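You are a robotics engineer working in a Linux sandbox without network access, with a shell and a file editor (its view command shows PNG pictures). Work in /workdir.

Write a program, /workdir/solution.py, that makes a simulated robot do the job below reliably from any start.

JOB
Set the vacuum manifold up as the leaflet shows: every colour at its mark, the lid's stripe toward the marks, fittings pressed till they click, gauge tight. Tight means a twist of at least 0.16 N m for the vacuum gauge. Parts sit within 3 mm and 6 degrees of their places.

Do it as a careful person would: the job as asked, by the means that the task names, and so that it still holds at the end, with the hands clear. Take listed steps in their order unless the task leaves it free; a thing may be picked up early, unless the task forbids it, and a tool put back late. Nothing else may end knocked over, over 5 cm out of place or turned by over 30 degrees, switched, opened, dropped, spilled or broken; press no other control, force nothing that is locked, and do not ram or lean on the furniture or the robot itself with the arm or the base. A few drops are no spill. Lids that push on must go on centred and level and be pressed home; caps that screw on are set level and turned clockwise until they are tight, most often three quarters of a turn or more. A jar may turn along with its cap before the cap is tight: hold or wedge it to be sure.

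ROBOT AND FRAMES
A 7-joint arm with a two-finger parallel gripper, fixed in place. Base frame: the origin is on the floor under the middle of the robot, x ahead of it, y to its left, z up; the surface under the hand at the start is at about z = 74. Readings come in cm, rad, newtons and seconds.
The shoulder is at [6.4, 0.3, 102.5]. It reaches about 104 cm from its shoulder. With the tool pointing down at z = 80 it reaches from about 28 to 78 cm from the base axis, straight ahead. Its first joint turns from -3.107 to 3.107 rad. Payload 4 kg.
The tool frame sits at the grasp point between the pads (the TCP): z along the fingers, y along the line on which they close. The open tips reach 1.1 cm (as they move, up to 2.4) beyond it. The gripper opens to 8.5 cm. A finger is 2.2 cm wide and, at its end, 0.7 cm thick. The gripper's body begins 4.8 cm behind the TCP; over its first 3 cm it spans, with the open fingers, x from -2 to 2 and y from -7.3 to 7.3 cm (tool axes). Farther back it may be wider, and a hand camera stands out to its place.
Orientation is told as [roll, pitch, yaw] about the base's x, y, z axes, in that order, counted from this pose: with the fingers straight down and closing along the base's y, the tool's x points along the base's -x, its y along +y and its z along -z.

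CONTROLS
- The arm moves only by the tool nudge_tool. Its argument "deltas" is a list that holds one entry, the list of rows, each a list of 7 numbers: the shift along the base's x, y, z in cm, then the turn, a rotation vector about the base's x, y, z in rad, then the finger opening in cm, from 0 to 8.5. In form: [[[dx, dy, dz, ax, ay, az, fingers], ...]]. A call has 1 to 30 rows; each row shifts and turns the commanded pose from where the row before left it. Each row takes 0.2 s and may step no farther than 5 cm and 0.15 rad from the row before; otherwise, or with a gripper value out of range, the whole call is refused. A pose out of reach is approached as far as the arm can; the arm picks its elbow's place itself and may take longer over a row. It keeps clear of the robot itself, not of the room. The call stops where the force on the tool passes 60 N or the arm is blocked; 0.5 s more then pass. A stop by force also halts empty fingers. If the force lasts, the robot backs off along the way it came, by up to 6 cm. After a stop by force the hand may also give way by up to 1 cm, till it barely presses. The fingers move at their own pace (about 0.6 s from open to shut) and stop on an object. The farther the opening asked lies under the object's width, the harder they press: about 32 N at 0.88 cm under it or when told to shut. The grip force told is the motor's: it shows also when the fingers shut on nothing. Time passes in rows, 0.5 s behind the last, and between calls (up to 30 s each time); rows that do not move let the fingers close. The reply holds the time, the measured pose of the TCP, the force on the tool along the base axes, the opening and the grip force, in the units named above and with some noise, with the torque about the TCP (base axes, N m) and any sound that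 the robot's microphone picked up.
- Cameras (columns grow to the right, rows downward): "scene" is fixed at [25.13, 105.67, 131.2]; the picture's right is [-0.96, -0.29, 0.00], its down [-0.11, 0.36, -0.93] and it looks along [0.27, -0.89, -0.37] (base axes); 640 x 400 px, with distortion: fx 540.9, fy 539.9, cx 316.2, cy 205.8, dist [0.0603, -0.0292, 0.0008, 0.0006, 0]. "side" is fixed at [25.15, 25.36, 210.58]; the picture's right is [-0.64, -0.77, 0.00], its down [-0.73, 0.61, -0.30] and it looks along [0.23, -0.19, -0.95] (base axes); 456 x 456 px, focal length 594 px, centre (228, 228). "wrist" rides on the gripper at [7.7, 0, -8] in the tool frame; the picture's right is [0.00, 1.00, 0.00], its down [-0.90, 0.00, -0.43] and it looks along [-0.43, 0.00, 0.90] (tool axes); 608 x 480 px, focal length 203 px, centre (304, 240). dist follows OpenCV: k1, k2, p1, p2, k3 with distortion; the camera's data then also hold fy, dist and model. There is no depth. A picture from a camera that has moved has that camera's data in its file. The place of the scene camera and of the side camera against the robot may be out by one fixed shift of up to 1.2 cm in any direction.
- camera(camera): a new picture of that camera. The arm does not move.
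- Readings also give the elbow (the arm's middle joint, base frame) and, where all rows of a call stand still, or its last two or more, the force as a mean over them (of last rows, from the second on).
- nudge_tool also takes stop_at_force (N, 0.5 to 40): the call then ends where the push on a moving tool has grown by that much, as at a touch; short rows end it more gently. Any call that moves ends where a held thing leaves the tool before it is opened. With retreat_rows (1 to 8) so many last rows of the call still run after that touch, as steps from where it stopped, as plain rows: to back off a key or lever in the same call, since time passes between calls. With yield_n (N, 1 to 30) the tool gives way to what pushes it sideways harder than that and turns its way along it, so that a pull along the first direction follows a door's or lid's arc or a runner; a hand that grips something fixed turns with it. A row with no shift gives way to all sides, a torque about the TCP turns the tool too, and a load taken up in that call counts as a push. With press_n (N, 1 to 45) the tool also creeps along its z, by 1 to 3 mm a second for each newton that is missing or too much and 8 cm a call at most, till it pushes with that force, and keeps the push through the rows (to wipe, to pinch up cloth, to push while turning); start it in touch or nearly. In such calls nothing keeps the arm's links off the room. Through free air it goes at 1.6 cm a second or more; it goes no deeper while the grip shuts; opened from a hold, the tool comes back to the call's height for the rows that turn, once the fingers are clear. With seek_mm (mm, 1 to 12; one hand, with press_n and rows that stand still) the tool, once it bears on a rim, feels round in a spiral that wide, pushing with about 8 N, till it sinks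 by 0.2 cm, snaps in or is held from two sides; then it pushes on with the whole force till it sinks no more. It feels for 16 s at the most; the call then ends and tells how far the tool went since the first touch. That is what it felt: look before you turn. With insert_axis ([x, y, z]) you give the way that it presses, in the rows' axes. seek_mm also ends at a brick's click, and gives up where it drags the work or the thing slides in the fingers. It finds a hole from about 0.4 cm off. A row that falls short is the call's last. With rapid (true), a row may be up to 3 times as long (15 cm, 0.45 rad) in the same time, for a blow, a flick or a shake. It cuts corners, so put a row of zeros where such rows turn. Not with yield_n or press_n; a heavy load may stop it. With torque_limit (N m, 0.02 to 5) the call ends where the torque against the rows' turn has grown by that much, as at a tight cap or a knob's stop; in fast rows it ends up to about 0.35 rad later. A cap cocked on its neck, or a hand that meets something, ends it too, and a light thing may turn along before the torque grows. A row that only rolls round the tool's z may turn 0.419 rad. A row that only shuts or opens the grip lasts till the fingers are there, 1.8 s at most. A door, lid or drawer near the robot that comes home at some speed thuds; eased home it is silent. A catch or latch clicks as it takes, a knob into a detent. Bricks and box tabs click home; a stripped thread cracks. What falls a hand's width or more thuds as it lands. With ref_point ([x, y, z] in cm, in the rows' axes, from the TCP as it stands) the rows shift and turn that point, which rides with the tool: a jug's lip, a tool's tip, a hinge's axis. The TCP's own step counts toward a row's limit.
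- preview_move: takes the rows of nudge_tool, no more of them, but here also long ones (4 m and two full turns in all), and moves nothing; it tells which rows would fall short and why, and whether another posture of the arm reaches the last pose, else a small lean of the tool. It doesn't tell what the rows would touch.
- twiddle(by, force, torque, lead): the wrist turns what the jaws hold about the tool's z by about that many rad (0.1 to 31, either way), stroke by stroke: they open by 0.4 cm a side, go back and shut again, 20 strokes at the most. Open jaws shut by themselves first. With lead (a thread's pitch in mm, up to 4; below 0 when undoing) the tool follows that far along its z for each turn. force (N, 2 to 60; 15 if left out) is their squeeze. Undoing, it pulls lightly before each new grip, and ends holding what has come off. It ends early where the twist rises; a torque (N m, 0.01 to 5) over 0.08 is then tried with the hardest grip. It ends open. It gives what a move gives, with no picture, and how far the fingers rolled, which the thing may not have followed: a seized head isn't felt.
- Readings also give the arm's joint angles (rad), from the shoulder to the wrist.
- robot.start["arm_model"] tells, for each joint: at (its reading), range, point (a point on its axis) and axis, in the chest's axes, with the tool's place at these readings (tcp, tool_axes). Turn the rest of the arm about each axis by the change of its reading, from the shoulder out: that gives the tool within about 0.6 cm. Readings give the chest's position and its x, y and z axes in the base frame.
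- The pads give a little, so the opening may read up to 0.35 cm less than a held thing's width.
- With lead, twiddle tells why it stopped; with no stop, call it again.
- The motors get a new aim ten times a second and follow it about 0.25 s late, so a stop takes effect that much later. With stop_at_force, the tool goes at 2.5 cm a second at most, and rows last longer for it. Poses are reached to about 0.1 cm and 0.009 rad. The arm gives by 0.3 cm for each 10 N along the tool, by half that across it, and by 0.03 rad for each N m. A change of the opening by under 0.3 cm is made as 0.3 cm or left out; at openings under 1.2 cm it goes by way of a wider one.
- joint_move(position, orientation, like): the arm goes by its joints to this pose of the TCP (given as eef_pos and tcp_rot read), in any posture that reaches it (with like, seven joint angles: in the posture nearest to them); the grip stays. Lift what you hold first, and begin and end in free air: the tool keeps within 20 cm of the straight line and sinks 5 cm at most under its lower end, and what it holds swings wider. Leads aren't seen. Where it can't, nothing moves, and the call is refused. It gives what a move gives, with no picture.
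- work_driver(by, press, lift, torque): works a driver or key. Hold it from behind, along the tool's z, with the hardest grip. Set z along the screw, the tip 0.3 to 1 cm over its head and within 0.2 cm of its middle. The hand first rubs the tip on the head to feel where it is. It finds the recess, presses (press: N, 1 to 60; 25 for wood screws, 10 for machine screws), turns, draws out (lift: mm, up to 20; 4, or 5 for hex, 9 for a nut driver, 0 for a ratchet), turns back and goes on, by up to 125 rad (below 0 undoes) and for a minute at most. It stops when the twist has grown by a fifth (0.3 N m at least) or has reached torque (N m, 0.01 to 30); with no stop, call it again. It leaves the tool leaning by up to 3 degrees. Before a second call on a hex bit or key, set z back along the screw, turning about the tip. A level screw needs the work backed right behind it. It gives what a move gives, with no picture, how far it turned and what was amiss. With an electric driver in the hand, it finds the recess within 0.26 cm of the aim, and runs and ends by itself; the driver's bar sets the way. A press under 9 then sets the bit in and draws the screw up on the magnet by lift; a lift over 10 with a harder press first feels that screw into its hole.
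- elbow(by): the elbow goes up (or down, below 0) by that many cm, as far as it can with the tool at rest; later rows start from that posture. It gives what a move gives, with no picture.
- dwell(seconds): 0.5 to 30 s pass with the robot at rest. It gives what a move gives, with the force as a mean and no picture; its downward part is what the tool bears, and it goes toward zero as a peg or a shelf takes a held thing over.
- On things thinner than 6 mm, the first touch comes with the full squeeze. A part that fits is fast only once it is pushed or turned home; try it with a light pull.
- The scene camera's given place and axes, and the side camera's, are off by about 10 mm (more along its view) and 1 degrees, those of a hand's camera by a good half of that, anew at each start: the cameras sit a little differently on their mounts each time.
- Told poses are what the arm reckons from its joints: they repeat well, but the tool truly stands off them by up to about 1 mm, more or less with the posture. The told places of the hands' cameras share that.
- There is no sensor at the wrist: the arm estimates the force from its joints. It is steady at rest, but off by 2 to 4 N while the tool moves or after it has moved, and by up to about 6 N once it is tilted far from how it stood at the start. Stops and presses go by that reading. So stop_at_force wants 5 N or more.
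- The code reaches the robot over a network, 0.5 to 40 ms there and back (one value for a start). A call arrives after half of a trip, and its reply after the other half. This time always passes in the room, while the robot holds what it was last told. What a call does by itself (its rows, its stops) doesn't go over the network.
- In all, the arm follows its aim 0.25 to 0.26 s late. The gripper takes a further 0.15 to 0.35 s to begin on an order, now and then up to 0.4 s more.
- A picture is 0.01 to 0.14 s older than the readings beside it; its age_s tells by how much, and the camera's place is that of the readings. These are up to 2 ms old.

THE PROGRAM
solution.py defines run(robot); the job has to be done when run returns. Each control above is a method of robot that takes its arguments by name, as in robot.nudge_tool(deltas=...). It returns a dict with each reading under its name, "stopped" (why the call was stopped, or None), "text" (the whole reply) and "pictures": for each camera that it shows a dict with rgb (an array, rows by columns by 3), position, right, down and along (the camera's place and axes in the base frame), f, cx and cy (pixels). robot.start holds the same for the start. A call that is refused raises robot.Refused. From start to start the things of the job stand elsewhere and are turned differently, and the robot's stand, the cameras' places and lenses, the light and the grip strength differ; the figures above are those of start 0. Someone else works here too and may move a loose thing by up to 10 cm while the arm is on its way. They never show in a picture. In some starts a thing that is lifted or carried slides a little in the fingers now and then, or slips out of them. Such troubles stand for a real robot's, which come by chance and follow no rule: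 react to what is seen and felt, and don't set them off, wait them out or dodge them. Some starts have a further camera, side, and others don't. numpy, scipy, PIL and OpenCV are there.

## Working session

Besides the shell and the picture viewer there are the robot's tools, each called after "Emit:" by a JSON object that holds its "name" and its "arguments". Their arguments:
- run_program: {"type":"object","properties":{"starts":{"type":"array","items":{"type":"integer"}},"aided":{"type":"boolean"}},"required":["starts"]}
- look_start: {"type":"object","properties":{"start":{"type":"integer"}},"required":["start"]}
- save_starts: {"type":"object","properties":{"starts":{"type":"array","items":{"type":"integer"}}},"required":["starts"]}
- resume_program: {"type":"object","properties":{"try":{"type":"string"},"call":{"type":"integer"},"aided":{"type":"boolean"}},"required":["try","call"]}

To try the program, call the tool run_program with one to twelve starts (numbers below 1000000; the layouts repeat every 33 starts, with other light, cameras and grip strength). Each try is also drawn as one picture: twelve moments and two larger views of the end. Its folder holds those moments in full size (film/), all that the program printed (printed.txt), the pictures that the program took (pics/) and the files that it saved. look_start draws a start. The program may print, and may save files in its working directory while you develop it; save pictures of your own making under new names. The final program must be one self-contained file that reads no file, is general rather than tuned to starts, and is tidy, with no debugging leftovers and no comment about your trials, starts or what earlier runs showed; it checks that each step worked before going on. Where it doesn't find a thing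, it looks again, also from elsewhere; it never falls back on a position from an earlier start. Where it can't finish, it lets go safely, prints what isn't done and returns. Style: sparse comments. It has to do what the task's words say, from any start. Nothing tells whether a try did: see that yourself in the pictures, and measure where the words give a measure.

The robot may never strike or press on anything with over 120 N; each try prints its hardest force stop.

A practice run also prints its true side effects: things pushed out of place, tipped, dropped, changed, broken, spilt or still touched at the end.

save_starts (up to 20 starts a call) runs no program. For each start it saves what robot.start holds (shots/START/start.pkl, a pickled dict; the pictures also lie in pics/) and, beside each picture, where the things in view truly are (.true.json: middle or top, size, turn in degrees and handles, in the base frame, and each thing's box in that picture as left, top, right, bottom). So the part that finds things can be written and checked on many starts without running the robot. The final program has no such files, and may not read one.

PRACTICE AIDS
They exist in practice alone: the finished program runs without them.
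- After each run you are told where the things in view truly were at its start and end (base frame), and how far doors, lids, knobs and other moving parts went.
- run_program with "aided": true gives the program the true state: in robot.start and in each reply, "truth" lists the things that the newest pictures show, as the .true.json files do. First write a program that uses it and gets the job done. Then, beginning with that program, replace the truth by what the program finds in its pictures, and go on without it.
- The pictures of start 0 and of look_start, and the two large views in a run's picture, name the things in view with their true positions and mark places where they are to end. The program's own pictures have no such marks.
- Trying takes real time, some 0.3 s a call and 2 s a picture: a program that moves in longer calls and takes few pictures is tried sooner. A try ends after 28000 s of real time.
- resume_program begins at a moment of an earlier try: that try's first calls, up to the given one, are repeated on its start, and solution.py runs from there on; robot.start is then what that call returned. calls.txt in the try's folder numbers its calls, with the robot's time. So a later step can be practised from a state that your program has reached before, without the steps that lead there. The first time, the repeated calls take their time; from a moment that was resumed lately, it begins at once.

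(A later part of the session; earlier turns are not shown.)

```bash
cd /workdir; cat src/e_arm.py src/f_find.py
```

```text
# ---------------------------------------------------------------- the arm

SHOULDER = np.array([6.0, 0.0, 102.49])
UPPER, FORE, HAND = 42.08, 31.44, 30.95
Q_HIGH = np.array([3.054, 2.199, 3.054, 2.53, 3.054, 2.042, 3.054])
Q_LOW = np.array([-3.054, -2.199, -3.054, 0.035, -3.054, -2.042, -3.054])
OPEN = 8.5


def axis_turns(angles, i, j):
    M = np.tile(np.eye(3), (len(angles), 1, 1))
    M[:, i, i], M[:, j, j], M[:, j, i], M[:, i, j] = np.cos(angles), np.cos(angles), np.sin(angles), -np.sin(angles)
    return M


def wrist(pose):
    return pose.p - HAND * pose.R[:, 2] - SHOULDER


def postures(pose, swivel=np.linspace(-0.9, 0.9, 19)):
    """Joint angles that reach a tool pose, for each elbow swivel and both wrist branches."""
    d = np.linalg.norm(wrist(pose))
    if not 25 < d < UPPER + FORE - 0.6:
        return np.zeros((0, 7)), np.zeros(0)
    u = wrist(pose) / d
    along = (UPPER ** 2 - FORE ** 2 + d * d) / (2 * d)
    up = unit(Z - u[2] * u)
    elbow = along * u + np.sqrt(UPPER ** 2 - along ** 2) * (np.outer(np.cos(swivel), up) + np.outer(np.sin(swivel), np.cross(u, up)))
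    q1, q2 = np.arctan2(elbow[:, 1], elbow[:, 0]), np.arccos(elbow[:, 2] / UPPER)
    A = axis_turns(q1, 0, 1) @ axis_turns(q2, 2, 0)
    fore = np.einsum("nji,nj->ni", A, (d * u - elbow) / FORE)
    q3, q4 = np.arctan2(-fore[:, 1], fore[:, 0]), np.arccos(np.clip(fore[:, 2], -1, 1))
    M = (A @ axis_turns(-q3, 0, 1) @ axis_turns(q4, 2, 0)).transpose(0, 2, 1) @ (pose.R * [-1, -1, 1])
    q5, q6, q7 = -np.arctan2(M[:, 1, 2], M[:, 0, 2]), np.arccos(np.clip(M[:, 2, 2], -1, 1)), -np.arctan2(M[:, 2, 1], -M[:, 2, 0])
    return np.r_[np.c_[q1, q2, q3, q4, q5, q6, q7], np.c_[q1, q2, q3, q4, wrap(q5 + PI), -q6, wrap(q7 + PI)]], np.r_[swivel, swivel]


def room(q):
    return np.minimum(q - Q_LOW, Q_HIGH - q).min(-1)


def forward(q):
    """The tool's pose and the Jacobian at these joint angles."""
    R, p, axes, points = np.eye(3), SHOULDER, [], []
    for axis, length, angle in zip((Z, Y, -Z, Y, -Z, Y, -Z), (0, 0, UPPER, 0, FORE, 0, HAND), q):
        axes.append(R @ axis), points.append(p)
        R = R @ turn(axis * angle)
        p = p + length * R[:, 2]
    return Pose(p, R * [-1, -1, 1]), np.r_[np.cross(axes, p - np.array(points)).T / 30, np.transpose(axes)]


def sample(poses, step=2.5, swing=0.13):
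    out = []
    for a, b in zip(poses, poses[1:]):
        twist = a.twist_to(b)
        n = int(max(np.linalg.norm(twist[:3]) / step, np.linalg.norm(twist[3:]) / swing)) + 1
        out += [a.moved(twist * (k + 1) / n) for k in range(n)]
    return out


def track(q, poses):
    """The joint angles that the arm ends with after following the poses, or None if it cannot follow them."""
    least = min(0.06, room(q) - 0.02)
    for goal in sample([forward(q)[0], *poses]) + [poses[-1]]:
        pose, J = forward(q)
        step = J.T @ np.linalg.solve(J @ J.T + 1e-6 * np.eye(6), pose.twist_to(goal) / (30, 30, 30, 1, 1, 1))
        q = q + step
        if room(q) < least or q[3] < 0.2 or np.abs(step).max() > 0.45:
            return None
    return q


def aimed(spin=0.0, lean=0.0, toward=0.0):
    """Fingers down with the camera toward the heading `spin`, then leant so that they point toward the heading `toward`."""
    return turn(level(toward - PI / 2) * lean) @ turn(Z * (spin + PI)) @ DOWN


class Arm:
    """The robot's moves. `pose` is the measured pose of the tool and `aim` the commanded one."""

    def __init__(self, robot):
        self.robot, self.grip, self.clicked = robot, OPEN, False
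        self.read(robot.start)

    def read(self, reply, aim=None):
        self.reply, self.stopped = reply, reply["stopped"]
        self.pose = Pose(reply["eef_pos"], Rotation.from_euler("xyz", reply["tcp_rot"]).as_matrix() @ DOWN)
        self.q, self.opening, self.force = np.array(reply["joint angles"]), reply["opening"], np.array(reply["force"])
        self.clicked |= any(sound in str(reply.get("heard")) for sound in ("snap", "click"))
        log("  HEARD", reply["heard"]) if "heard" in reply else 0  #DBG
        self.aim = self.pose if aim is None or self.stopped else aim
        return not self.stopped

    def send(self, poses, **options):
        for i in range(0, len(poses), 30):
            part = poses[i:i + 30]
            rows = [[*map(float, a.twist_to(b)), self.grip] for a, b in zip([self.aim] + part, part)]
            if not self.read(self.robot.nudge_tool(deltas=[rows], **options), None if "press_n" in options else part[-1]):
                return False
        return True

    def move(self, *poses, step=4.0, swing=0.14, grip=None, **options):
        if grip is not None:
            self.grip = float(np.clip(grip, 0, OPEN))
        rows = []
        for before, a, b in zip((self.aim, self.aim) + poses, (self.aim,) + poses, poses):
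            corner = (a.p - before.p) @ (b.p - a.p) < 0.9 * np.linalg.norm(a.p - before.p) * np.linalg.norm(b.p - a.p)
            rows += rows[-1:] * int(corner) + sample([a, b], step, swing)
        return self.send(rows, **options)

    def stay(self, rows=1, grip=None, **options):
        if grip is not None:
            self.grip = float(np.clip(grip, 0, OPEN))
        return self.send([self.aim] * rows, **options)

    def exact(self, goal):
        """The pose to command so that the measured one becomes the goal."""
        return goal.moved(self.pose.twist_to(self.aim))

    def jump(self, pose, q):
        angles = Rotation.from_matrix(pose.R @ DOWN).as_euler("xyz")
        try:
            return self.read(self.robot.joint_move(position=pose.p.tolist(), orientation=angles.tolist(), like=q.tolist()), pose)
        except self.robot.Refused:
            return False


def reachable(pose):
    q = postures(pose, np.array([-0.5, 0, 0.5]))[0]
    return len(q) > 0 and room(q).max() > 0.12


def drawn_in(pose):
    """The pose, shifted toward the base as far as it takes to be well in reach."""
    x, y, z = wrist(pose)
    return pose + np.array([x, y, 0]) * min(0, np.sqrt(max(71.5 ** 2 - z * z, 0)) / np.hypot(x, y) - 1)


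def routes(start, goal, gap):
    """Ways from one pose to another along which gap(pose) stays safe, the shortest first."""
    tight = [(end.p, gap(end) - 0.1) for end in (start, goal)]

    def safe(pose):
        return gap(pose) > min([1.2] + [least + 0.25 * max(0, np.linalg.norm((pose.p - p)[:2]) - 1) for p, least in tight])

    w = rotvec(goal.R @ start.R.T)
    turns = [[start.R, goal.R]]
    if np.linalg.norm(w) > 0.5:
        spin = 2 * np.arctan2(w[2] * np.tan(np.linalg.norm(w) / 2), np.linalg.norm(w))
        lean = rotvec(turn(-Z * spin) @ goal.R @ start.R.T)
        for whole in (spin, spin - 2 * PI * np.sign(spin)):
            turns.append([turn(Z * whole * t) @ turn(lean * t) @ start.R for t in np.linspace(0, 1, 7)])
        upright = [align(end.R[:, 2], -Z) @ end.R for end in (start, goal)]
        spin = rotvec(upright[1] @ upright[0].T)[2]
        for whole in (spin, spin - 2 * PI * np.sign(spin)):
            turns.append([start.R] + [turn(Z * whole * t) @ upright[0] for t in np.linspace(0, 1, 4)] + [goal.R])
    for rotations in turns:
        ways = []
        for rise in (None, 0, 3, 6, 10, 15):
            ends = [start.p, goal.p] if rise is None else [np.r_[e.p[:2], max(start.p[2], goal.p[2]) + rise] for e in (start, goal)]
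            way = [Pose(ends[0] + (ends[1] - ends[0]) * k / (len(rotations) - 1), R) for k, R in enumerate(rotations)]
            ways.append([drawn_in(pose) for pose in way if min(np.abs(end.twist_to(pose)).max() for end in (start, goal)) > 1e-6] + [goal])
        yield (way for way in ways if all(map(safe, sample([start, *way], 2.0))))


def plans(q, start, goal, gap, then=()):
    """Clear ways that the arm can follow, each with the joint angles at its end and after the poses `then`."""
    ends = []
    for ways in routes(start, goal, gap):
        for way in islice(ways, 1):
            end = track(q, way)
            if end is not None and then:
                end = track(end, list(then))
            if end is not None and all(np.abs(end - other).max() > 0.5 for other in ends):
                ends.append(end)
                yield way, end


# ---------------------------------------------------------------- finding things

def blobs(view, kind, least=6):
    """Picture centres and areas of the patches of one kind of surface."""
    mask = ((view.share(kind) > 127) & (view.free > 0)).astype(np.uint8)
    _, _, stats, centres = cv2.connectedComponentsWithStats(mask)
    keep = np.nonzero(stats[1:, 4] >= least)[0] + 1
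    return centres[keep], stats[keep, 4]


def find_tank(views):
    guesses = []
    for view in views:
        spots = {c: view.on_plane(blobs(view, c)[0], TABLE + MARK_Z) for c in COLOURS}
        x = dict(zip(ORDER, PLACES))
        for a, b in combinations(COLOURS, 2):
            for p in spots[a]:
                for q in spots[b][np.abs(np.linalg.norm(spots[b] - p, axis=1) / (x[b] - x[a]) - 1) < 0.12]:
                    pose = flat((p + q) / 2, heading(q - p)) * Pose((-(x[a] + x[b]) / 2, -MARK_Y, -MARK_Z))
                    miss = [np.linalg.norm(spots[c] - pose((x[c], MARK_Y, MARK_Z)), axis=1).min(initial=1.0) for c in COLOURS]
                    guesses.append((sum(miss), pose, view))
    fits = [fit_flat(MARKS, pose, [view], reaches=(5, 3, 2)) for _, pose, view in sorted(guesses, key=lambda g: g[0])[:6]]
    best = max(fits, key=lambda f: f.score * min(f.count, 100), default=None)
    return best.pose if best and best.score > 0.35 else None


def calibrate(lens, tank, views):
    """Refines the camera's place on the tool, and the tank's pose, from views of the marks."""
    for _ in range(3):
        seen = []
        for view in views:
            own = fit_flat(MARKS, tank, [view], rise=0.5, spin=0.05, reaches=(12, 8, 5, 3, 2))
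            points, uv, normal, owner = outline(MARKS, own.pose, view)
            if own.score > 0.4 and len(uv) > 40:
                offset, strength = find_edges(MARKS, view, uv, normal, owner, 2.5)
                k = strength > 0.5
                seen.append((view, points[k], (uv + normal * offset[:, None])[k], normal[k], np.c_[PLACES[owner[k]], np.full((k.sum(), 2), (MARK_Y, MARK_Z))]))

        def solve(x):
            return MOUNT * Pose(x[:3], turn(x[3:6])), tank.moved(np.r_[x[6:9], 0, 0, x[9]])

        def misses(x):
            mount, pose = solve(x)
            out = [x[:3] / 0.6, x[3:6] / 0.01, x[10:] / 0.05, [(pose.p[2] - TABLE) / 0.02]]
            for view, points, uv, normal, middle in seen:
                points = middle + (points - middle) * (1 + x[10], 1 + x[11], 1)
                out.append(((view.project(pose(points), view.tool * mount)[0] - uv) * normal).sum(1))
            return np.concatenate(out)

        result = least_squares(misses, np.zeros(12), loss="soft_l1", f_scale=0.5)
        lens.mount, tank = solve(result.x)
        for view in views:
            view.draw_gripper()
    log('calibrated', len(seen), 'mad %.2f' % np.median(np.abs(result.fun)), tank.p, lens.mount.p)  #DBG
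    return tank


def consensus(views, kind, points, blur=0.0, least=1, blockers=()):
    """How well the views that see each point agree on a kind of surface there; nan where too few see it."""
    total, count = np.zeros(points.shape[:-1]), np.zeros(points.shape[:-1])
    for view in views:
        image = view.share(kind)
        if blur:
            image = cv2.GaussianBlur(image, (0, 0), blur * view.f / max(view.eye.p[2] - TABLE - 2, 8))
        seen = view.sees(points, blockers)
        total += look_up(image, view.project(points)[0]) * seen / 255
        count += seen
    return np.where(count >= least, total / np.maximum(count, 1), np.nan)


class Ground:
    """The table top as the views show it: how far it extends, and where it is bare."""

    def __init__(self, views):
        cells = lattice(np.arange(20.0, 112), np.arange(-90.0, 85), [TABLE])[:, :, 0]
        bare = (np.nan_to_num(consensus(views, "table", cells)) > 0.55).astype(np.uint8)
        _, labels, stats, _ = cv2.connectedComponentsWithStats(cv2.morphologyEx(bare, cv2.MORPH_OPEN, np.ones((3, 3), np.uint8)))
        self.bare = cells[(labels > 0) & (stats[labels, 4] > 0.1 * stats[1:, 4].max())]
        self.edges = ConvexHull(self.bare[:, :2]).equations

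    def margin(self, points):
        return -(points[..., :2] @ self.edges[:, :2].T + self.edges[:, 2]).max(-1)


def sweep(thing, views, area, ground, blockers=()):
    """The best few places for a large flat thing within an area (x0, x1, y0, y1)."""
    cells = lattice(np.arange(area[0] - 14, area[1] + 14, 0.5), np.arange(area[2] - 14, area[3] + 14, 0.5), [TABLE])[:, :, 0]
    on_table = ground.margin(cells) > -1.5
    maps = {(kind, z): np.where(on_table, np.nan_to_num(consensus(views, kind, cells + z * Z, blockers=blockers), nan=0.25), kind == "table").astype(np.float32)
            for kind, z in {probe[:2] for probe in thing.probes}}
    best = []
    for yaw in deg(np.arange(-thing.facing, thing.facing, 5)):
        score = 0
        for kind, z, weight, points in thing.probes:
            offsets = np.round(points @ turn(Z * yaw)[:2, :2].T * 2).astype(int)
            r = np.abs(offsets).max()
            kernel = np.zeros((2 * r + 1, 2 * r + 1), np.float32)
            np.add.at(kernel, tuple((offsets + r).T), weight / len(points))
            score = score + cv2.filter2D(maps[kind, z], -1, kernel, borderType=cv2.BORDER_CONSTANT)
        score = np.where(on_table, score, -9)
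        at = np.unravel_index(score.argmax(), score.shape)
        best.append((score[at], flat(cells[at] + thing.floor * Z, yaw)))
    return [pose for _, pose in sorted(best, key=lambda b: -b[0])[:6]]


def unexplained(view, kind, solids, ground):
    """The view's patches of one kind, without the room beyond the table and without the given solids."""
    rows, columns = view.free.shape
    pixels = lattice(np.arange(1.5, rows, 4), np.arange(1.5, columns, 4))[..., ::-1]
    mask = cv2.resize(((ground.margin(view.on_plane(pixels, TABLE)) > 0) | (kind in HUES)).astype(np.uint8), (columns, rows))
    for solid in solids:
        uv, depth = view.project(solid.pose(corners(-solid.half - 0.25, solid.half + 0.25)))
        if depth.max() > 1:
            cv2.fillConvexPoly(mask, cv2.convexHull(np.clip(uv, -3e4, 3e4).astype(np.int32)), 0)
    rest = copy(view)
    rest.free = view.free * mask
    rest.maps = {kind: view.share(kind) * rest.free}
    return rest


def seeds(views, kind, area, ground, taken, blockers, blur, count):
    """Points in space where the views agree on a patch of one kind of surface."""
    step, height = (0.6, 9.5 if kind in HUES else 6.5) if area[3] - area[2] > 45 else (0.45, 21)
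    points = lattice(np.arange(area[0], area[1], step), np.arange(area[2], area[3], step), TABLE + np.arange(0.6, height, step)).reshape(-1, 3)
    points = points[ground.margin(points) > -1.5]
    points = points[np.nan_to_num(consensus(views, kind, points, blur, 2)) > 0.12]
    for solid in taken:
        points = points[solid.distance(points) > 0.15]
    score = np.nan_to_num(consensus(views, kind, points, blur, 2, blockers))
    if kind not in HUES:
        score -= np.nan_to_num(consensus(views, kind, points, 3 * blur, 2, blockers)) * 0.7
    score *= 1 - 1 / np.maximum(sum(view.sees(points, blockers) for view in views), 1)
    out = []
    while len(out) < count and score.max(initial=0) > 0.08:
        out.append(points[score.argmax()])
        score[np.linalg.norm((points - out[-1]) * (1, 1, 0.5), axis=1) < 1.2 + blur] = 0
    return out


def best_views(views, point, blockers=(), count=3):
    """The nearest views that see a point."""
    views = sorted((v for v in views if v.sees(point[None], blockers)[0]), key=lambda v: np.linalg.norm(v.eye.p - point))
    return views[:count]


def in_the_way(blockers, views, point, radius):
    around = point + np.r_[corners([-radius] * 3, [radius] * 3) * 0.7, np.eye(3) * radius, -np.eye(3) * radius, [(0, 0, 0)]]
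    return [box for box in blockers if any(box.hides(around, view.eye.p).any() for view in views) or box.distance(point) < radius]


def refine(thing, pose, views, blockers=(), reaches=(4, 3, 2, 1.5), **more):
    if isinstance(thing, (PartsTray, LidTray, Tank)):
        return fit_flat(thing.model, pose, views, reaches=reaches, blockers=blockers)
    result = fit_free(thing.model, pose, views, thing.pivot, spin=thing.spin, reaches=reaches, blockers=blockers, **more)
    if len(reaches) > 2 and between(result.pose.R[:, 2], Z) < 0.06:
        plumb = Pose(result.pose(thing.pivot), align(result.pose.R[:, 2], Z) @ result.pose.R) * Pose(-np.array(thing.pivot))
        floors = [z for z in (TABLE, TABLE + TRAY_TOP) if abs(plumb.p[2] - z) < 0.35 and not thing.keys]
        if floors:
            plumb = fit_flat(thing.model, plumb + (floors[0] - plumb.p[2]) * Z, views, rise=0.02, reaches=reaches[-3:], blockers=blockers)
        else:
            plumb = fit_free(thing.model, plumb, views, thing.pivot, tilt=1e-4, spin=thing.spin, reaches=reaches[-2:], blockers=blockers)
        result = plumb if thing.keys or plumb.score > 0.9 * result.score else result
    if len(reaches) > 2 and thing.keys:
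        result.edge, result.like = result.score, likeness(thing, result.pose.p[None], result.pose.R[None, :, 2], views, blockers, 0.05)[0]  #DBG
        result.score = np.sqrt(result.score * ramp(likeness(thing, result.pose.p[None], result.pose.R[None, :, 2], views, blockers, 0.05)[0], 0.6, 0.95))
    return result


def along_row(thing, result, views, blockers=()):
    """A fit of the lid or rack, or a better one a few holes farther along."""
    others = [refine(thing, result.pose * Pose((3.3 * k, 0, 0)), views, blockers, (5, 3, 2, 1.5)) for k in (-2, -1, 1, 2) if result.score < 1.4 * thing.least]
    return max([result] + others, key=merit)


def merit(result):
    return result.score * min(1, result.count / 50) if result.pose.p[2] > TABLE - 1 else 0


def likeness(thing, origins, axes, views, blockers, doubt=1.0):
    """For many poses of a round thing, how well its colours are seen on it and are absent beside it."""
    total, weight = 0.0, 1e-6
    for view in views:
        ray = view.eye.p - origins - thing.pivot[2] * axes
        side = np.cross(axes, ray)
        angle = np.round(np.arctan2(np.linalg.norm(side, axis=1), (axes * ray).sum(1)) / SIGHT_ANGLES[1]).astype(int)
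        side /= np.linalg.norm(side, axis=1, keepdims=True) + 1e-9
        frames = np.stack([np.cross(side, axes), side, axes], 1)
        for kind, wanted, local, weights in thing.samples:
            points = origins[:, None] + local @ frames
            seen = view.sees(points, blockers) * weights[angle]
            share = view.match(kind, view.project(points)[0])
            unseen = doubt * (weights[angle] - seen + 0.15 * weights.max(0)).sum(1)
            total = total + (seen * np.where(wanted, share, 1 - share)).sum(1) + 0.62 * unseen
            weight = weight + seen.sum(1) + unseen
    return total / weight


def guess_at(thing, seed, key, views, blockers):
    """Likely poses of a round thing that has its point `key` near the seed, with their likeness."""
    axes = np.array([level(yaw) * np.cos(deg(pitch)) + Z * np.sin(deg(pitch)) for pitch in thing.pitches
                     for yaw in np.arange(0, 2 * PI, PI / 12 if abs(pitch) < 90 else 7)])
    middles = np.tile(seed, (len(axes), 1))
    rng = np.random.default_rng(0)
    for spread, keep, brood in ((1.0, 16, 12), (0.7, 10, 30), (0.35, 6, 30)):
        middles, axes = np.repeat(middles, brood, 0), np.repeat(axes, brood, 0)
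        shake = rng.normal(size=(2, len(axes), 3)) * spread * (np.arange(len(axes)) % brood > 0)[:, None]
        middles, axes = middles + 0.3 * shake[0], axes + 0.12 * shake[1]
        axes /= np.linalg.norm(axes, axis=1, keepdims=True)
        origins = middles - key[2] * axes
        score = likeness(thing, origins, axes, views, blockers) - (np.minimum(origins[:, 2], middles[:, 2] - thing.radius / 2) < TABLE - 0.2)
        chosen = []
        while len(chosen) < keep:
            chosen.append((score.max(), score.argmax()))
            score = np.where(axes @ axes[chosen[-1][1]] > np.cos(0.3), score - 1, score)
        middles, axes = middles[[k for _, k in chosen]], axes[[k for _, k in chosen]]
    guesses = [(s, Pose(m - key[2] * a, align(Z, a + 1e-6 * X))) for (s, _), m, a in zip(chosen, middles, axes)]
    standing = [(s, pose) for s, pose in guesses[3:] if pose.R[2, 2] > 0.95 and s > guesses[0][0] - 0.06]
    return [(s, pose) for s, pose in guesses[:3] if s > guesses[0][0] - 0.04] + standing[:1]


def fit_at(thing, seed, key, views, blockers, poses=None):
    """The best fit of a small thing that has its point `key` near the seed."""
    views = best_views(views, seed + 0.4 * Z, blockers, 4)
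    if len(views) < 2:
        return Fit(Pose(), 0, 0)
    blockers = in_the_way(blockers, views, seed, thing.length * 0.7)
    poses = poses or [pose for _, pose in guess_at(thing, seed, key, views, blockers)]
    rolls = [Pose(R=turn(Z * a)) for a in np.arange(0, 6.2, PI / 3 if thing.spin > 0.1 else 7)]
    rough = [refine(thing, pose * roll, views[:3], blockers, (5, 3), spacing=3) for pose in poses for roll in rolls]
    return max((refine(thing, f.pose, views[:3], blockers, (4, 3, 2, 1.5)) for f in sorted(rough, key=merit)[-2:]), key=merit)


def band_vote(tube, pose, views):
    """How clearly the best side views show a standing tube's colour at this pose."""
    votes = [0.0]
    for view in views:
        ray = unit(pose.inv()(view.eye.p) - tube.pivot)
        points = pose([0.75 * level(heading(ray) + a) + z * Z for a in (-0.7, 0, 0.7) for z in (5.5, 6.2, 6.9)])
        if ray[2] < 0.97 and view.sees(points).all():
            votes.append(float(view.match(tube.colour, view.project(points)[0]).mean()))
    return np.mean(sorted(votes)[-max(2, len(votes) // 2):])


class Scene:
    """All the things of the job and where they were last seen."""

    def __init__(self):
        self.tank, self.leaflet, self.parts_tray, self.lid_tray = Tank("tank"), Leaflet("leaflet"), PartsTray("parts tray"), LidTray("lid tray")
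        self.gauge, self.rack, self.lid, self.plug = Gauge("gauge"), Rack("rack"), Lid("lid"), Plug("plug")
        self.tubes, self.stopcocks, self.columns = ([kind(c) for c in COLOURS] for kind in (Tube, Stopcock, Column))
        self.things = [self.tank, self.leaflet, self.parts_tray, self.lid, self.rack, self.lid_tray, self.gauge, *self.tubes, *self.columns, *self.stopcocks, self.plug]
        self.ground = None

    def solids(self, *without):
        return [solid for t in self.things if t.pose and t not in without for solid in t.solids(t.pose)]

    def blockers(self, *without):
        return [solid for t in self.things if t.pose and t not in without for solid in t.opaque(t.pose)]

    def obstacles(self, *without):
        return Obstacles(self.solids(*without))

    def place(self, thing, pose):
        """Gives a thing a new pose; what is mounted on it goes along."""
        for other in self.things:
            if other.rides_on(thing) and other is not thing:
                other.pose = pose * (thing.pose.inv() * other.pose)
        thing.pose = pose

    def refit(self, thing, views, **more):
        blockers = in_the_way(self.blockers(thing), views, thing.centre, thing.length * 0.7) if thing.keys else self.blockers(thing)
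        return refine(thing, thing.pose, views, blockers, **more)

    def credible(self, thing, result, without=(), keen=0.0):
        """Whether a fit is good, and for a small thing: whether it rests on something without sinking into it."""
        good = merit(result) > thing.least - keen
        if not good or not thing.keys:
            return good
        others = self.obstacles(thing, *without)
        axis = result.pose(np.outer(np.linspace(0, 1, 11), Z) * thing.length)
        return others.gap(axis[6:10]) > 0.3 and others.gap(axis, 4) < thing.radius + 0.8

    def search(self, things, views, area, keen=0.0):
        """Looks for things within an area (x0, x1, y0, y1). Sets the poses of those it finds, and gives the others."""
        missing = list(things)

        def take(thing, result):
            if thing in missing and self.credible(thing, result, missing, keen):
                thing.pose, thing.merit = result.pose, merit(result)
                missing.remove(thing)

        for thing in [t for t in things if not t.keys]:
            covers = [s for t in (self.lid, self.rack) if t.pose and t not in missing and thing is self.lid_tray for s in t.opaque(t.pose)]
            poses = sweep(thing, views, area, self.ground, covers)
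            fits = [refine(thing, pose, best_views(views, pose.p, count=4), covers, (8, 6, 4, 3, 2)) for pose in poses] if thing.model else [Fit(poses[0], 1, 100)]
            best = max(fits, key=merit)
            take(thing, along_row(thing, best, best_views(views, best.pose.p, count=4)) if thing in (self.lid, self.rack) else best)
        votes = [(band_vote(tube, slot, views), tube, slot) for tube in missing if tube in self.tubes for slot in self.slots(tube)]
        for vote, tube, slot in sorted(votes, key=lambda v: -v[0]):
            take(tube, Fit(slot, vote, 100))
        for kind, key_of in self.keyed(missing):
            wanted = [t for t in key_of if t in missing]
            taken, blockers = self.solids(*missing), self.blockers(*missing)
            if not wanted:
                continue
            alike = [Box(self.tank.pose, (-9.3, MARK_Y - 0.7, MARK_Z - 0.1), (9.3, MARK_Y + 0.7, MARK_Z))] + (blockers if kind not in HUES else [
                s for t in self.things if t.pose and t not in missing and (t.colour == kind or t is self.leaflet) for s in t.solids(t.pose)])
            rest = [unexplained(view, kind, alike, self.ground) for view in views]
            spots = seeds(rest, kind, area, self.ground, taken, blockers, 0.5 * min(t.radius for t in wanted), 2 + len(wanted))
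            fits = [[fit_at(t, seed, key_of[t], views, blockers) for seed in spots] +
                    [fit_at(t, slot(t.pivot), t.pivot, views, blockers, [slot]) for slot in self.slots(t)
                     if likeness(t, slot.p[None], slot.R[None, :, 2], best_views(views, slot(t.pivot), blockers), blockers, 0.05)[0] > 0.62] for t in wanted]
            print("FITS", kind, [[(np.round(f.pose(t.pivot)).astype(int).tolist(), "%.2f %.2f %.2f" % (f.edge, f.like, merit(f))) for f in row if merit(f) > 0.3] for t, row in zip(wanted, fits)]) if "VERBOSE" in globals() else 0  #DBG
            choices = [[(t, f) for f in row if self.credible(t, f, missing, keen)] + [None] for t, row in zip(wanted, fits)]
            sets = [[c for c in choice if c] for choice in product(*choices)]
            apart = [s for s in sets if all(np.linalg.norm(f.pose(key_of[t]) - g.pose(key_of[u])) > 1.2 for (t, f), (u, g) in combinations(s, 2))]
            for thing, result in max(apart, key=lambda s: sum(merit(f) - 0.25 for _, f in s)):
                take(thing, result)
        return missing

    def slots(self, thing):
        """The poses in which a small thing can stand in the holes of its tray."""
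        tray = self.lid_tray if thing in (self.plug, self.gauge) else self.parts_tray
        return [tray.pose * Pose(point) for point in thing.slots if tray.pose]

    def keyed(self, things):
        """The small things in groups that share a kind of surface to look for."""
        groups = {}
        for thing in things:
            for kind, key in thing.keys:
                groups.setdefault((kind, thing is self.gauge), {})[thing] = key
        return [(kind, group) for (kind, _), group in groups.items()]
```

```bash
cd /workdir; cat src/g_job.py
```

```text
# ---------------------------------------------------------------- the job

HOME = Pose((50, 0, 103), aimed(0, 0.25, 0))
LUER = 0.78
TRIES = 6


class Setback(Exception):
    """A step went wrong and has to be begun again."""


class Target:
    """Poses to set a thing at, the height to come in at, and how far short of them it may be let go."""

    def __init__(self, poses, above=4.0, spare=0.0):
        self.poses, self.above, self.spare = poses, above, spare


class Seat:
    """A place on a parent thing: the point where a thing's origin ends, and how deep it sinks to get there."""

    def __init__(self, parent, point, depth, yaws=deg(np.arange(0, 360, 15)), spare=0.0):
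        self.parent, self.point, self.depth, self.yaws, self.spare = parent, point, depth, yaws, spare

    @property
    def pose(self):
        return flat(self.parent.pose(self.point), self.parent.pose.yaw)

    def target(self):
        return Target([self.pose * flat((0, 0, 0), yaw) for yaw in self.yaws], self.depth + 1.6, self.spare)

    def holds(self, thing):
        off = thing.centre - self.pose(thing.pivot)
        turned = len(self.yaws) < 3 and np.abs(wrap(thing.pose.yaw - self.pose.yaw - np.array(self.yaws))).min() > 0.06
        return thing.upright and np.hypot(*off[:2]) < 0.5 and -0.9 < off[2] < 0.45 and not turned


class Hand:
    """Looking, taking and carrying."""

    def __init__(self, robot):
        self.robot, self.arm, self.lens, self.scene = robot, Arm(robot), Lens(), Scene()
        self.held, self.hold, self.width, self.contact, self.lifted, self.slid = None, None, 0.0, 0.0, 0.0, None
        self.rounds, self.doubted, self.idle = 0, np.zeros(3), np.zeros(3)

    def look(self):
        return View(self.robot.camera(camera="wrist")["pictures"]["wrist"], self.arm.opening, self.lens)

    def clearance(self, *openings, thing=None, hold=None):
        """A function that tells how far the hand, and a thing held in it, keep from everything else."""
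        obstacles = self.scene.obstacles(thing)
        load = hold(thing.hull()) if hold else None
        return lambda pose: min([obstacles.hand_gap(pose, o) for o in openings] + ([obstacles.gap(pose(load))] if hold else []))

    def move(self, *poses, **options):
        if not self.arm.move(*poses, **options):
            raise Setback(self.arm.stopped)

    def set_fingers(self, opening):
        """Opens or closes the empty fingers, after rising till they have room for it."""
        arm = self.arm
        if abs(opening - arm.opening) > 0.15:
            gap = self.clearance(*np.linspace(arm.opening, opening, 4))
            self.rise(arm.aim.p[2] + next((h for h in range(12) if gap(arm.aim + h * Z) > 0.7), 12))
            arm.stay(1, grip=opening)

    def go(self, goal, easy=False):
        """Moves to a pose by a clear way, if there is one."""
        gap = self.clearance(self.arm.opening, thing=self.held, hold=self.hold)
        if reachable(goal) and gap(goal) > 0.9:
            for way, q in plans(self.arm.q, self.arm.aim, goal, gap):
                if not easy or abs(q[4]) < 1.5 and abs(q[2]) < 0.9:
                    self.move(*way)
                    return True
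        return False

    def rise(self, height=100.0):
        for shift in (Z * (height - self.arm.aim.p[2]), Z * 0.6 * (height - self.arm.aim.p[2]) - 5 * X, 4 * Z, Z):
            if self.arm.aim.p[2] < height and track(self.arm.q, [self.arm.aim + shift]) is not None:
                self.move(self.arm.aim + shift)

    def rest(self):
        """Takes up the posture from which the table is reached best."""
        self.rise()
        self.go(Pose(HOME.p, self.arm.aim.R)) or self.go(HOME)
        q = postures(HOME, np.zeros(1))[0]
        if not self.arm.jump(HOME, q[np.abs(q[:, 4]).argmin()]):
            raise Setback("no way to the rest pose")
        self.arm.stay(2, grip=OPEN)

    def peer(self, points, eyes, costs):
        """Takes a picture of the points from the cheapest camera place that can be reached."""
        if not self.held:
            self.set_fingers(OPEN)
        outward = heading(points.mean(0) - SHOULDER)
        turns = np.array([self.arm.aim.R] + [aimed(outward + deg(spin), deg(lean), outward) for lean in (0, 15, 30, 45) for spin in range(-150, 151, 30)])
        rays = np.einsum("rji,epj->erpi", turns @ self.lens.mount.R, points[None] - eyes[:, None])
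        u, v = np.moveaxis(rays[..., :2] / np.maximum(rays[..., 2:], 0.1), -1, 0)
        hidden = (np.abs(u) > 1.3) | (v < -1.05) | (v > 0.12)
        for solid in self.held.opaque(self.hold) if self.held else ():
            hidden |= solid.hides(self.lens.mount(rays), self.lens.mount.p)
        places = eyes[:, None] - turns @ self.lens.mount.p
        reach = np.linalg.norm(places - HAND * turns[:, :, 2] - SHOULDER, axis=2)
        cost = np.add.outer(costs, [0.25 * np.linalg.norm(rotvec(R @ self.arm.aim.R.T)) + 0.4 * (1 + R[2, 2]) for R in turns])
        cost += 4 * hidden.mean(2) + 0.3 * np.hypot(u.mean(2), v.mean(2) + 0.35) + 99 * (np.abs(reach - 49) > 22)
        for _ in range(2):
            gap = self.clearance(self.width, thing=self.held, hold=self.hold) if self.held else self.clearance(OPEN, 5.0, 1.0)
            tries = 0
            for e, r in zip(*np.unravel_index(np.argsort(cost, None)[:400], cost.shape)):
                pose = Pose(places[e, r], turns[r])
                if tries < 12 and cost[e, r] < 90 and gap(pose) > 1.0:
                    tries += 1
                    if self.go(pose, easy=not self.held):
                        return self.look()
            if not self.held:
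                self.rest()
        raise Setback("no place to look from")

    def look_at(self, thing, others=()):
        """A close picture of a thing, from another side than the other views."""
        points = thing.pose(thing.hull())
        points = points[::len(points) // 24 + 1]
        standing = bool(thing.keys) and thing.upright
        distance, tilt = (12.5, 32 if standing else 18) if thing.keys else (19, 22)
        blockers = [b for b in self.scene.blockers(thing) if b.distance(thing.centre) < 14]
        eyes, costs = [], []
        for slope, azimuth in product((10, 20, 30, 42), range(0, 360, 30)):
            ray = level(deg(azimuth)) * np.sin(deg(slope)) + Z * np.cos(deg(slope))
            hidden = np.any([b.hides(points, thing.centre + ray * distance) for b in blockers] + [np.zeros(len(points))], 0).mean()
            apart = min([np.linalg.norm(np.cross(ray, unit(v.eye.p - thing.centre))) for v in others], default=1)
            for stretch in (1, 1.25, 1.6):
                eyes.append(thing.centre + ray * distance * stretch)
                costs.append(3 * hidden + abs(slope - tilt) / 40 + 1.5 * (stretch - 1) + 4 * max(0, 0.6 - apart))
        return self.peer(points, np.array(eyes), np.array(costs))

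    def look_down(self, point, height, size):
        """A picture of a square of the table, from about above it."""
        shifts = lattice([-8, -4, 0], [-3, 0, 3], [0, 3, 7]).reshape(-1, 3)
        return self.peer(point + corners((-size, -size, 0), (size, size, 0)), point + height * Z + shifts, np.linalg.norm(shifts, axis=1) / 6)

    def area(self, centre=None, size=0):
        if centre is not None:
            return centre[0] - size, centre[0] + size, centre[1] - size, centre[1] + size
        x, y, _ = self.scene.tank.pose.p
        return x - 32, x + 30, y - 62, y + 62

    def scan(self):
        """Pictures of the whole working area; each round takes them from other places."""
        x, y, _ = self.scene.tank.pose.p + 5 * level(2.4 * self.rounds) * (self.rounds > 0)
        self.rounds += 1
        return [self.look_down(np.array((x + dx, y + dy, TABLE)), 29, 12) for dx, dy in ((-6, 40), (-4, 19), (-12, 0), (-4, -22), (0, -44))]

    def scan_tray(self):
        tray = self.scene.parts_tray.pose
        side = 1 if self.rounds % 2 else -1
        spots = [(-4, 6 * side), (4, -6 * side), (4, 6 * side), (12, 7 * side), (12, -5 * side)] + [(20, 6), (20, -6), (9, 14), (9, -14)] * (self.rounds > 1)
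        return [self.look_down(tray((x, y, 1)), 19.5, 7) for x, y in spots] if tray else []

    def survey(self):
        scene = self.scene
        self.look_first()
        marks = scene.tank.pose((0, MARK_Y, MARK_Z))
        views = self.views
        scene.ground = Ground(views)
        scene.search([scene.leaflet], views, self.area())
        for spin, lean, toward, back in ((110, 5, 0, (7, 0, 14.5)), (60, 30, 90, (4, 0, 16.5)), (-60, 30, -90, (4, 0, 16.5)), (-120, 10, 0, (7, 0, 14.5))):
            R = aimed(deg(spin), deg(lean), deg(toward))
            if self.go(Pose(marks - R @ back, R)):
                views.append(self.look())
        scene.tank.pose = calibrate(self.lens, scene.tank.pose, views)
        near = list(views)
        views += self.scan()
        scene.ground = Ground(views)
        scene.search([t for t in scene.things[1:] if not t.keys or t in scene.tubes], views, self.area())
        R = aimed(0, deg(5), 0)
        if any(self.go(Pose(marks - R @ (8, 0, height), R)) for height in range(5, 14)):
            views.append(self.look())
            scene.tank.pose = calibrate(self.lens, scene.tank.pose, near + views[-1:])
        views += self.scan_tray()
        scene.search(scene.things[1:], views, self.area(), keen=0.08)

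    def look_first(self):
        View(self.robot.start["pictures"]["wrist"], self.arm.opening, self.lens)
        self.rest()
        self.views = []
        for shift in ((0, 0, 0), (4, -14, -2), (4, 14, -2), (-6, 0, 3)):
            if self.go(HOME + shift):
                self.views.append(self.look())
                self.scene.tank.pose = find_tank(self.views)
                if self.scene.tank.pose:
                    return
        raise Setback("the tank is not to be seen")

    def confirm(self, thing, views):
        """Fits a thing and its neighbours to new views; looks round it for those that are not where they were."""
        scene, centre = self.scene, thing.centre
        lost = []
        for other in sorted((t for t in scene.things[2:] if t.pose and (t is thing or not t.done)), key=lambda t: bool(t.keys)):
            if other is thing or other.keys and np.linalg.norm(other.centre - centre) < 8 or not other.keys and other.solids(other.pose)[0].distance(centre) < 6:
                result = scene.refit(other, views, reaches=(8, 5, 3, 2, 1.5))
                log("  refit", other.name, "%.2f %d" % (result.score, result.count), result.pose(other.pivot) - other.centre)  #DBG
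                if merit(result) > other.least + 0.08 and (other is thing or result.count > 120):
                    other.pose, other.merit = result.pose, merit(result)
                elif other is thing or result.count > 200 and merit(result) < other.least - 0.1:
                    lost.append(other)
        unknown = [t for t in scene.things[2:] if t.keys and (not t.pose or t in lost or thing in lost and t.colour == thing.colour and not t.done
                                                              and np.linalg.norm(t.centre - centre) < 8)]
        wanted = [t for t in lost if not t.keys] + unknown
        missing = scene.search(wanted, views, self.area(centre, 12)) if wanted else []
        log("  searched", [t.name for t in wanted], "missing", [t.name for t in missing]) if wanted else 0  #DBG
        if thing in missing:
            thing.pose = None
        return bool(thing.pose) and np.linalg.norm(thing.centre - centre) < 2

    def find(self, thing):
        """Makes sure where a thing is now. Gives the close views that show it."""
        scene = self.scene
        for _ in range(6):
            if thing.pose:
                views = [self.look_at(thing)]
                views.append(self.look_at(thing, views))
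                if self.confirm(thing, views):
                    return views
            if not thing.pose:
                views = self.scan() + (self.scan_tray() if thing.keys else [])
                self.follow_tank(views)
                scene.search([t for t in scene.things[2:] if not t.pose or not t.done], views, self.area(), keen=0.14)
        raise Setback("not found")

    def follow_tank(self, views):
        """Sees whether the tank has been moved, and if so takes its new place. Tells whether the views show it."""
        scene = self.scene
        result = fit_flat(MARKS, scene.tank.pose, views, reaches=(8, 5, 3, 2), blockers=scene.blockers(scene.tank, self.held) + self.load())
        pose = result.pose if merit(result) > 0.35 else find_tank(views)
        log("  tank %.2f" % merit(result), pose and pose.p - scene.tank.pose.p)  #DBG
        if pose and np.abs(pose.twist_to(scene.tank.pose) * (1, 1, 1, 0, 0, 10)).max() > 0.4:
            scene.place(scene.tank, pose)
        return bool(pose)

    def load(self):
        return self.held.opaque(self.arm.pose * self.hold) if self.held else []

    def check_tank(self):
        """Looks at the marks, to be sure where the tank stands."""
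        tank = self.scene.tank
        for height in (19, 27, 33):
            eyes = lattice([-6, 0, 6], [-8, -11, -14], [height, height + 3]).reshape(-1, 3)
            if self.follow_tank([self.peer(tank.pose([mark.centre for mark in MARKS]), tank.pose(eyes), np.abs(eyes[:, 1]) / 20)]):
                return
        raise Setback("the tank is not to be seen")

    def takes(self, thing, grips):
        """The grips that are clear and in reach, each with its opening and cost, the best first."""
        obstacles, out = self.scene.obstacles(thing), []
        for grip in grips:
            tool = thing.pose * grip.pose
            if 26 < np.linalg.norm(wrist(tool)) < 72.0:
                options = []
                for slack in (0.35, 0.7, 1.1, 1.8):
                    opening = min(grip.width + slack, OPEN)
                    gap = min(obstacles.hand_gap(tool, opening, 0.8), obstacles.hand_gap(tool, grip.width, 0.8) if slack < 0.4 else 1)
                    if gap < 0.18:
                        break
                    options.append((grip.cost + 3 * max(0, 0.32 - gap) + 1.2 * max(0, 0.9 - slack) + 0.1 * abs(slack - 1.1), opening))
                if options:
                    out.append((*min(options), grip))
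        return [(grip, opening) for _, opening, grip in sorted(out, key=lambda o: o[0])]

    def puts(self, thing, grip, width, target, least=0.1):
        """The tool poses that set a gripped thing at the target and can let go there, the best first."""
        obstacles, out = self.scene.obstacles(thing), []
        for pose in target.poses:
            tool = pose * grip
            q = [postures(end, np.zeros(1))[0] for end in (tool, tool + target.above * Z)]
            if len(q[0]) and len(q[1]) and tool.R[2, 2] < 0.05:
                gaps = [min(obstacles.hand_gap(tool + h * Z, width, 1.0), obstacles.hand_gap(tool + h * Z, width + 0.4, 1.0) + 0.15) for h in {0, target.spare}]
                ease = min(room(q[0]).max(), room(q[1]).max(), 0.5)
                if max(gaps) > least and ease > 0.1:
                    out.append((-5 * min(*gaps, 0.6) - 2 * ease + 0.3 * (1 - tool.R[:2, 2] @ unit(tool.p - SHOULDER)[:2]), tool))
        return [tool for _, tool in sorted(out, key=lambda o: o[0])]

    def lift_height(self, thing, tool, gap):
        return next((h for h in np.arange(3.0, 14) if gap(tool + h * Z) > 0.9), 14.0)

    def choose(self, thing, grips, target, tries=24):
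        """A grip, its opening and the way to it, such that the thing can then be carried to the target."""
        obstacles, seen = self.scene.obstacles(thing), []
        for grip, opening in self.takes(thing, grips):
            tool = thing.pose * grip.pose
            if any(np.linalg.norm(rotvec(tool.R @ other.R.T)) < 0.1 and np.linalg.norm(tool.p - other.p) < 1 for other in seen):
                continue
            if not reachable(tool) or min(obstacles.hand_gap(tool + h * Z, opening, 0.5) for h in (0.7, 1.5, 2.5, 3.5)) < 0.18:
                continue
            ends = self.puts(thing, grip.pose, grip.width, target)
            if not ends:
                continue
            seen.append(tool)
            if len(seen) > tries:
                break
            laden = self.clearance(grip.width, thing=thing, hold=grip.pose.inv())
            lifted = tool + self.lift_height(thing, tool, laden) * Z
            for way, q in plans(self.arm.q, self.arm.aim, tool + 3.5 * Z, self.clearance(opening), [tool, lifted]):
                for end in ends[:8]:
                    if any(plans(q, lifted, end + target.above * Z, laden, [end])):
                        log("  grip", "cost %.2f" % grip.cost, "open %.2f" % opening, "lean %.0f" % np.degrees(between(tool.R[:, 2], -Z)), grip.pose.p, "axis", grip.pose.R[2], "tried", len(seen))  #DBG
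                        return grip, opening, way
        return None

    def take(self, thing, views, grip, opening, way):
        """Takes a thing after a last look at it."""
        arm, before = self.arm, thing.pose
        self.set_fingers(opening)
        self.move(*way)
        arm.stay(2)
        view = self.look()
        alone, result = (self.scene.refit(thing, v) for v in ([view], views + [view, view]))
        log("  last look %.2f %d, all %.2f" % (alone.score, alone.count, result.score), result.pose(thing.pivot) - thing.centre)  #DBG
        if alone.count < 30 or alone.score > (0.1 if thing.keys else 0.6 * thing.least) and np.linalg.norm(alone.pose(thing.pivot) - thing.centre) < 0.8:
            thing.pose = result.pose
        elif np.linalg.norm(self.doubted - thing.centre) > 0.4:
            self.doubted = thing.centre
            raise Setback("it has been moved")
        change = align(before.R[:, 2], thing.pose.R[:, 2]) if thing.keys else thing.pose.R @ before.R.T
        tool = Pose(thing.centre, change) * Pose(-before(thing.pivot)) * before * grip.pose
        tool += max(0, 0.25 - self.scene.obstacles(thing).hand_gap(tool, grip.width, 0.5)) * Z
        self.move(arm.exact(tool + 1.2 * Z), step=1.2)
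        arm.move(arm.exact(tool), step=0.3, stop_at_force=9)
        log("  at grip", arm.pose.p - tool.p, arm.force, arm.stopped)  #DBG
        if arm.pose.p[2] > tool.p[2] + 0.25:
            raise Setback("the fingers met something")
        self.shut(thing, grip.width)
        self.contact = grip.contact

    def shut(self, thing, width):
        arm = self.arm
        arm.clicked = False
        arm.stay(1, grip=0)
        log("  shut %.2f of %.2f" % (arm.opening, width), arm.reply["gripper_force"], arm.force, arm.stopped)  #DBG
        if abs(arm.opening - width + 0.1) > 0.4:
            raise Setback("the grip is not right")
        hold = arm.pose.inv() * thing.pose
        pinch = hold.inv()((0, 0, finger_tip(width) - 0.7))
        k = np.abs(hold.R[1]).argmax()
        if thing.keys and k != 2:
            pinch, change = Z * pinch[2], align(hold.R[:, 2], hold.R[:, 2] * (1, 0, 1))
        else:
            pinch[k], change = thing.length / 2 * (k == 2), align(hold.R[:, k], Y * np.sign(hold.R[1, k]))
        self.held, self.width = thing, width
        self.hold = Pose(hold(pinch) * (1, 0, 1), change) * Pose(-hold(pinch)) * hold

    def check_hold(self, view):
        """Refines where the held thing sits in the fingers; it may have slid."""
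        thing, own = self.held, copy(view)
        if self.arm.opening < self.width - 0.5 or self.arm.opening < 0.1:
            raise Setback("it has slipped out")
        own.tool = Pose()
        pinch, hold = Z * (finger_tip(self.width) - 0.7), self.hold

        def place(x):
            return Pose(pinch + x[:3], turn(x[3:6])) * Pose(-pinch) * hold * flat((0, 0, 0), x[6])

        spin = thing.spin if thing.keys else 1e-4
        firm = fit(thing.model, place, [0.04, 0.1, 0.04, 0.01, 0.015, 0.01, spin], [own], (5, 3, 2, 1.5))
        slid = fit(thing.model, place, [0.4, 0.1, 0.4, 0.02, 0.15, 0.02, spin], [own], (14, 9, 6, 4, 2.5, 1.5))
        log("  hold firm %.2f %d" % (firm.score, firm.count), firm.x, "slid %.2f" % slid.score, slid.x)  #DBG
        self.hold = (slid if slid.score > 1.15 * firm.score + 0.03 else firm).pose

    def lift(self):
        """Lifts the held thing clear, and sees that it still sits well in the fingers."""
        arm, before = self.arm, self.hold
        self.lifted = self.lift_height(self.held, arm.aim, self.clearance(self.width, thing=self.held, hold=self.hold))
        self.idle = arm.force
        self.move(arm.aim + 1 * Z, step=0.4, stop_at_force=9)
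        self.move(arm.aim + (self.lifted - 1) * Z, step=2)
        self.check_hold(self.look())
        pinch = Z * (finger_tip(self.width) - 0.7)
        slide = np.linalg.norm(self.hold(before.inv()(pinch)) - pinch)
        if slide > max(0.3, self.contact - 0.7) and self.slid is not self.held:
            self.slid = self.held
            raise Setback("it slides in the fingers")

    def carry(self, target):
        """Brings the held thing over the target."""
        arm, thing = self.arm, self.held
        gap = self.clearance(self.width, thing=thing, hold=self.hold)
        for end in self.puts(thing, self.hold.inv(), self.width, target, -0.2):
            for way, _ in plans(arm.q, arm.aim, end + target.above * Z, gap, [end]):
                self.move(*way, step=3, swing=0.12)
                return end
        raise Setback("no way to carry it")

    def let_go(self):
        """Opens the fingers as far as there is room, and draws them back."""
        arm, thing = self.arm, self.held
        thing.pose, self.held, self.hold = arm.pose * self.hold, None, None
        others = self.scene.obstacles(thing)
        opening = max([self.width + 0.3] + [o for o in self.width + np.array([0.5, 0.7, 1.0, 1.4]) if o <= OPEN and others.hand_gap(arm.pose, o) > 0.3])
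        arm.stay(1, grip=opening)
        arm.stay(2)
        gap = self.clearance(opening)
        steps = [[arm.aim + d * h for h in np.arange(0.7, 12, 0.7)] for d in (Z, -arm.aim.R[:, 2], unit(Z - arm.aim.R[:, 2]))]
        steps = [s[:next((k for k in range(3, len(s)) if gap(s[k]) > 1.3), len(s)) + 1] for s in steps]
        way = max(steps, key=lambda s: min(gap(pose) for pose in s) - 9 * (track(arm.q, s[-1:]) is None))
        self.move(way[1], step=0.5)
        self.move(way[-1], step=1.5)
        arm.aim = arm.pose
```

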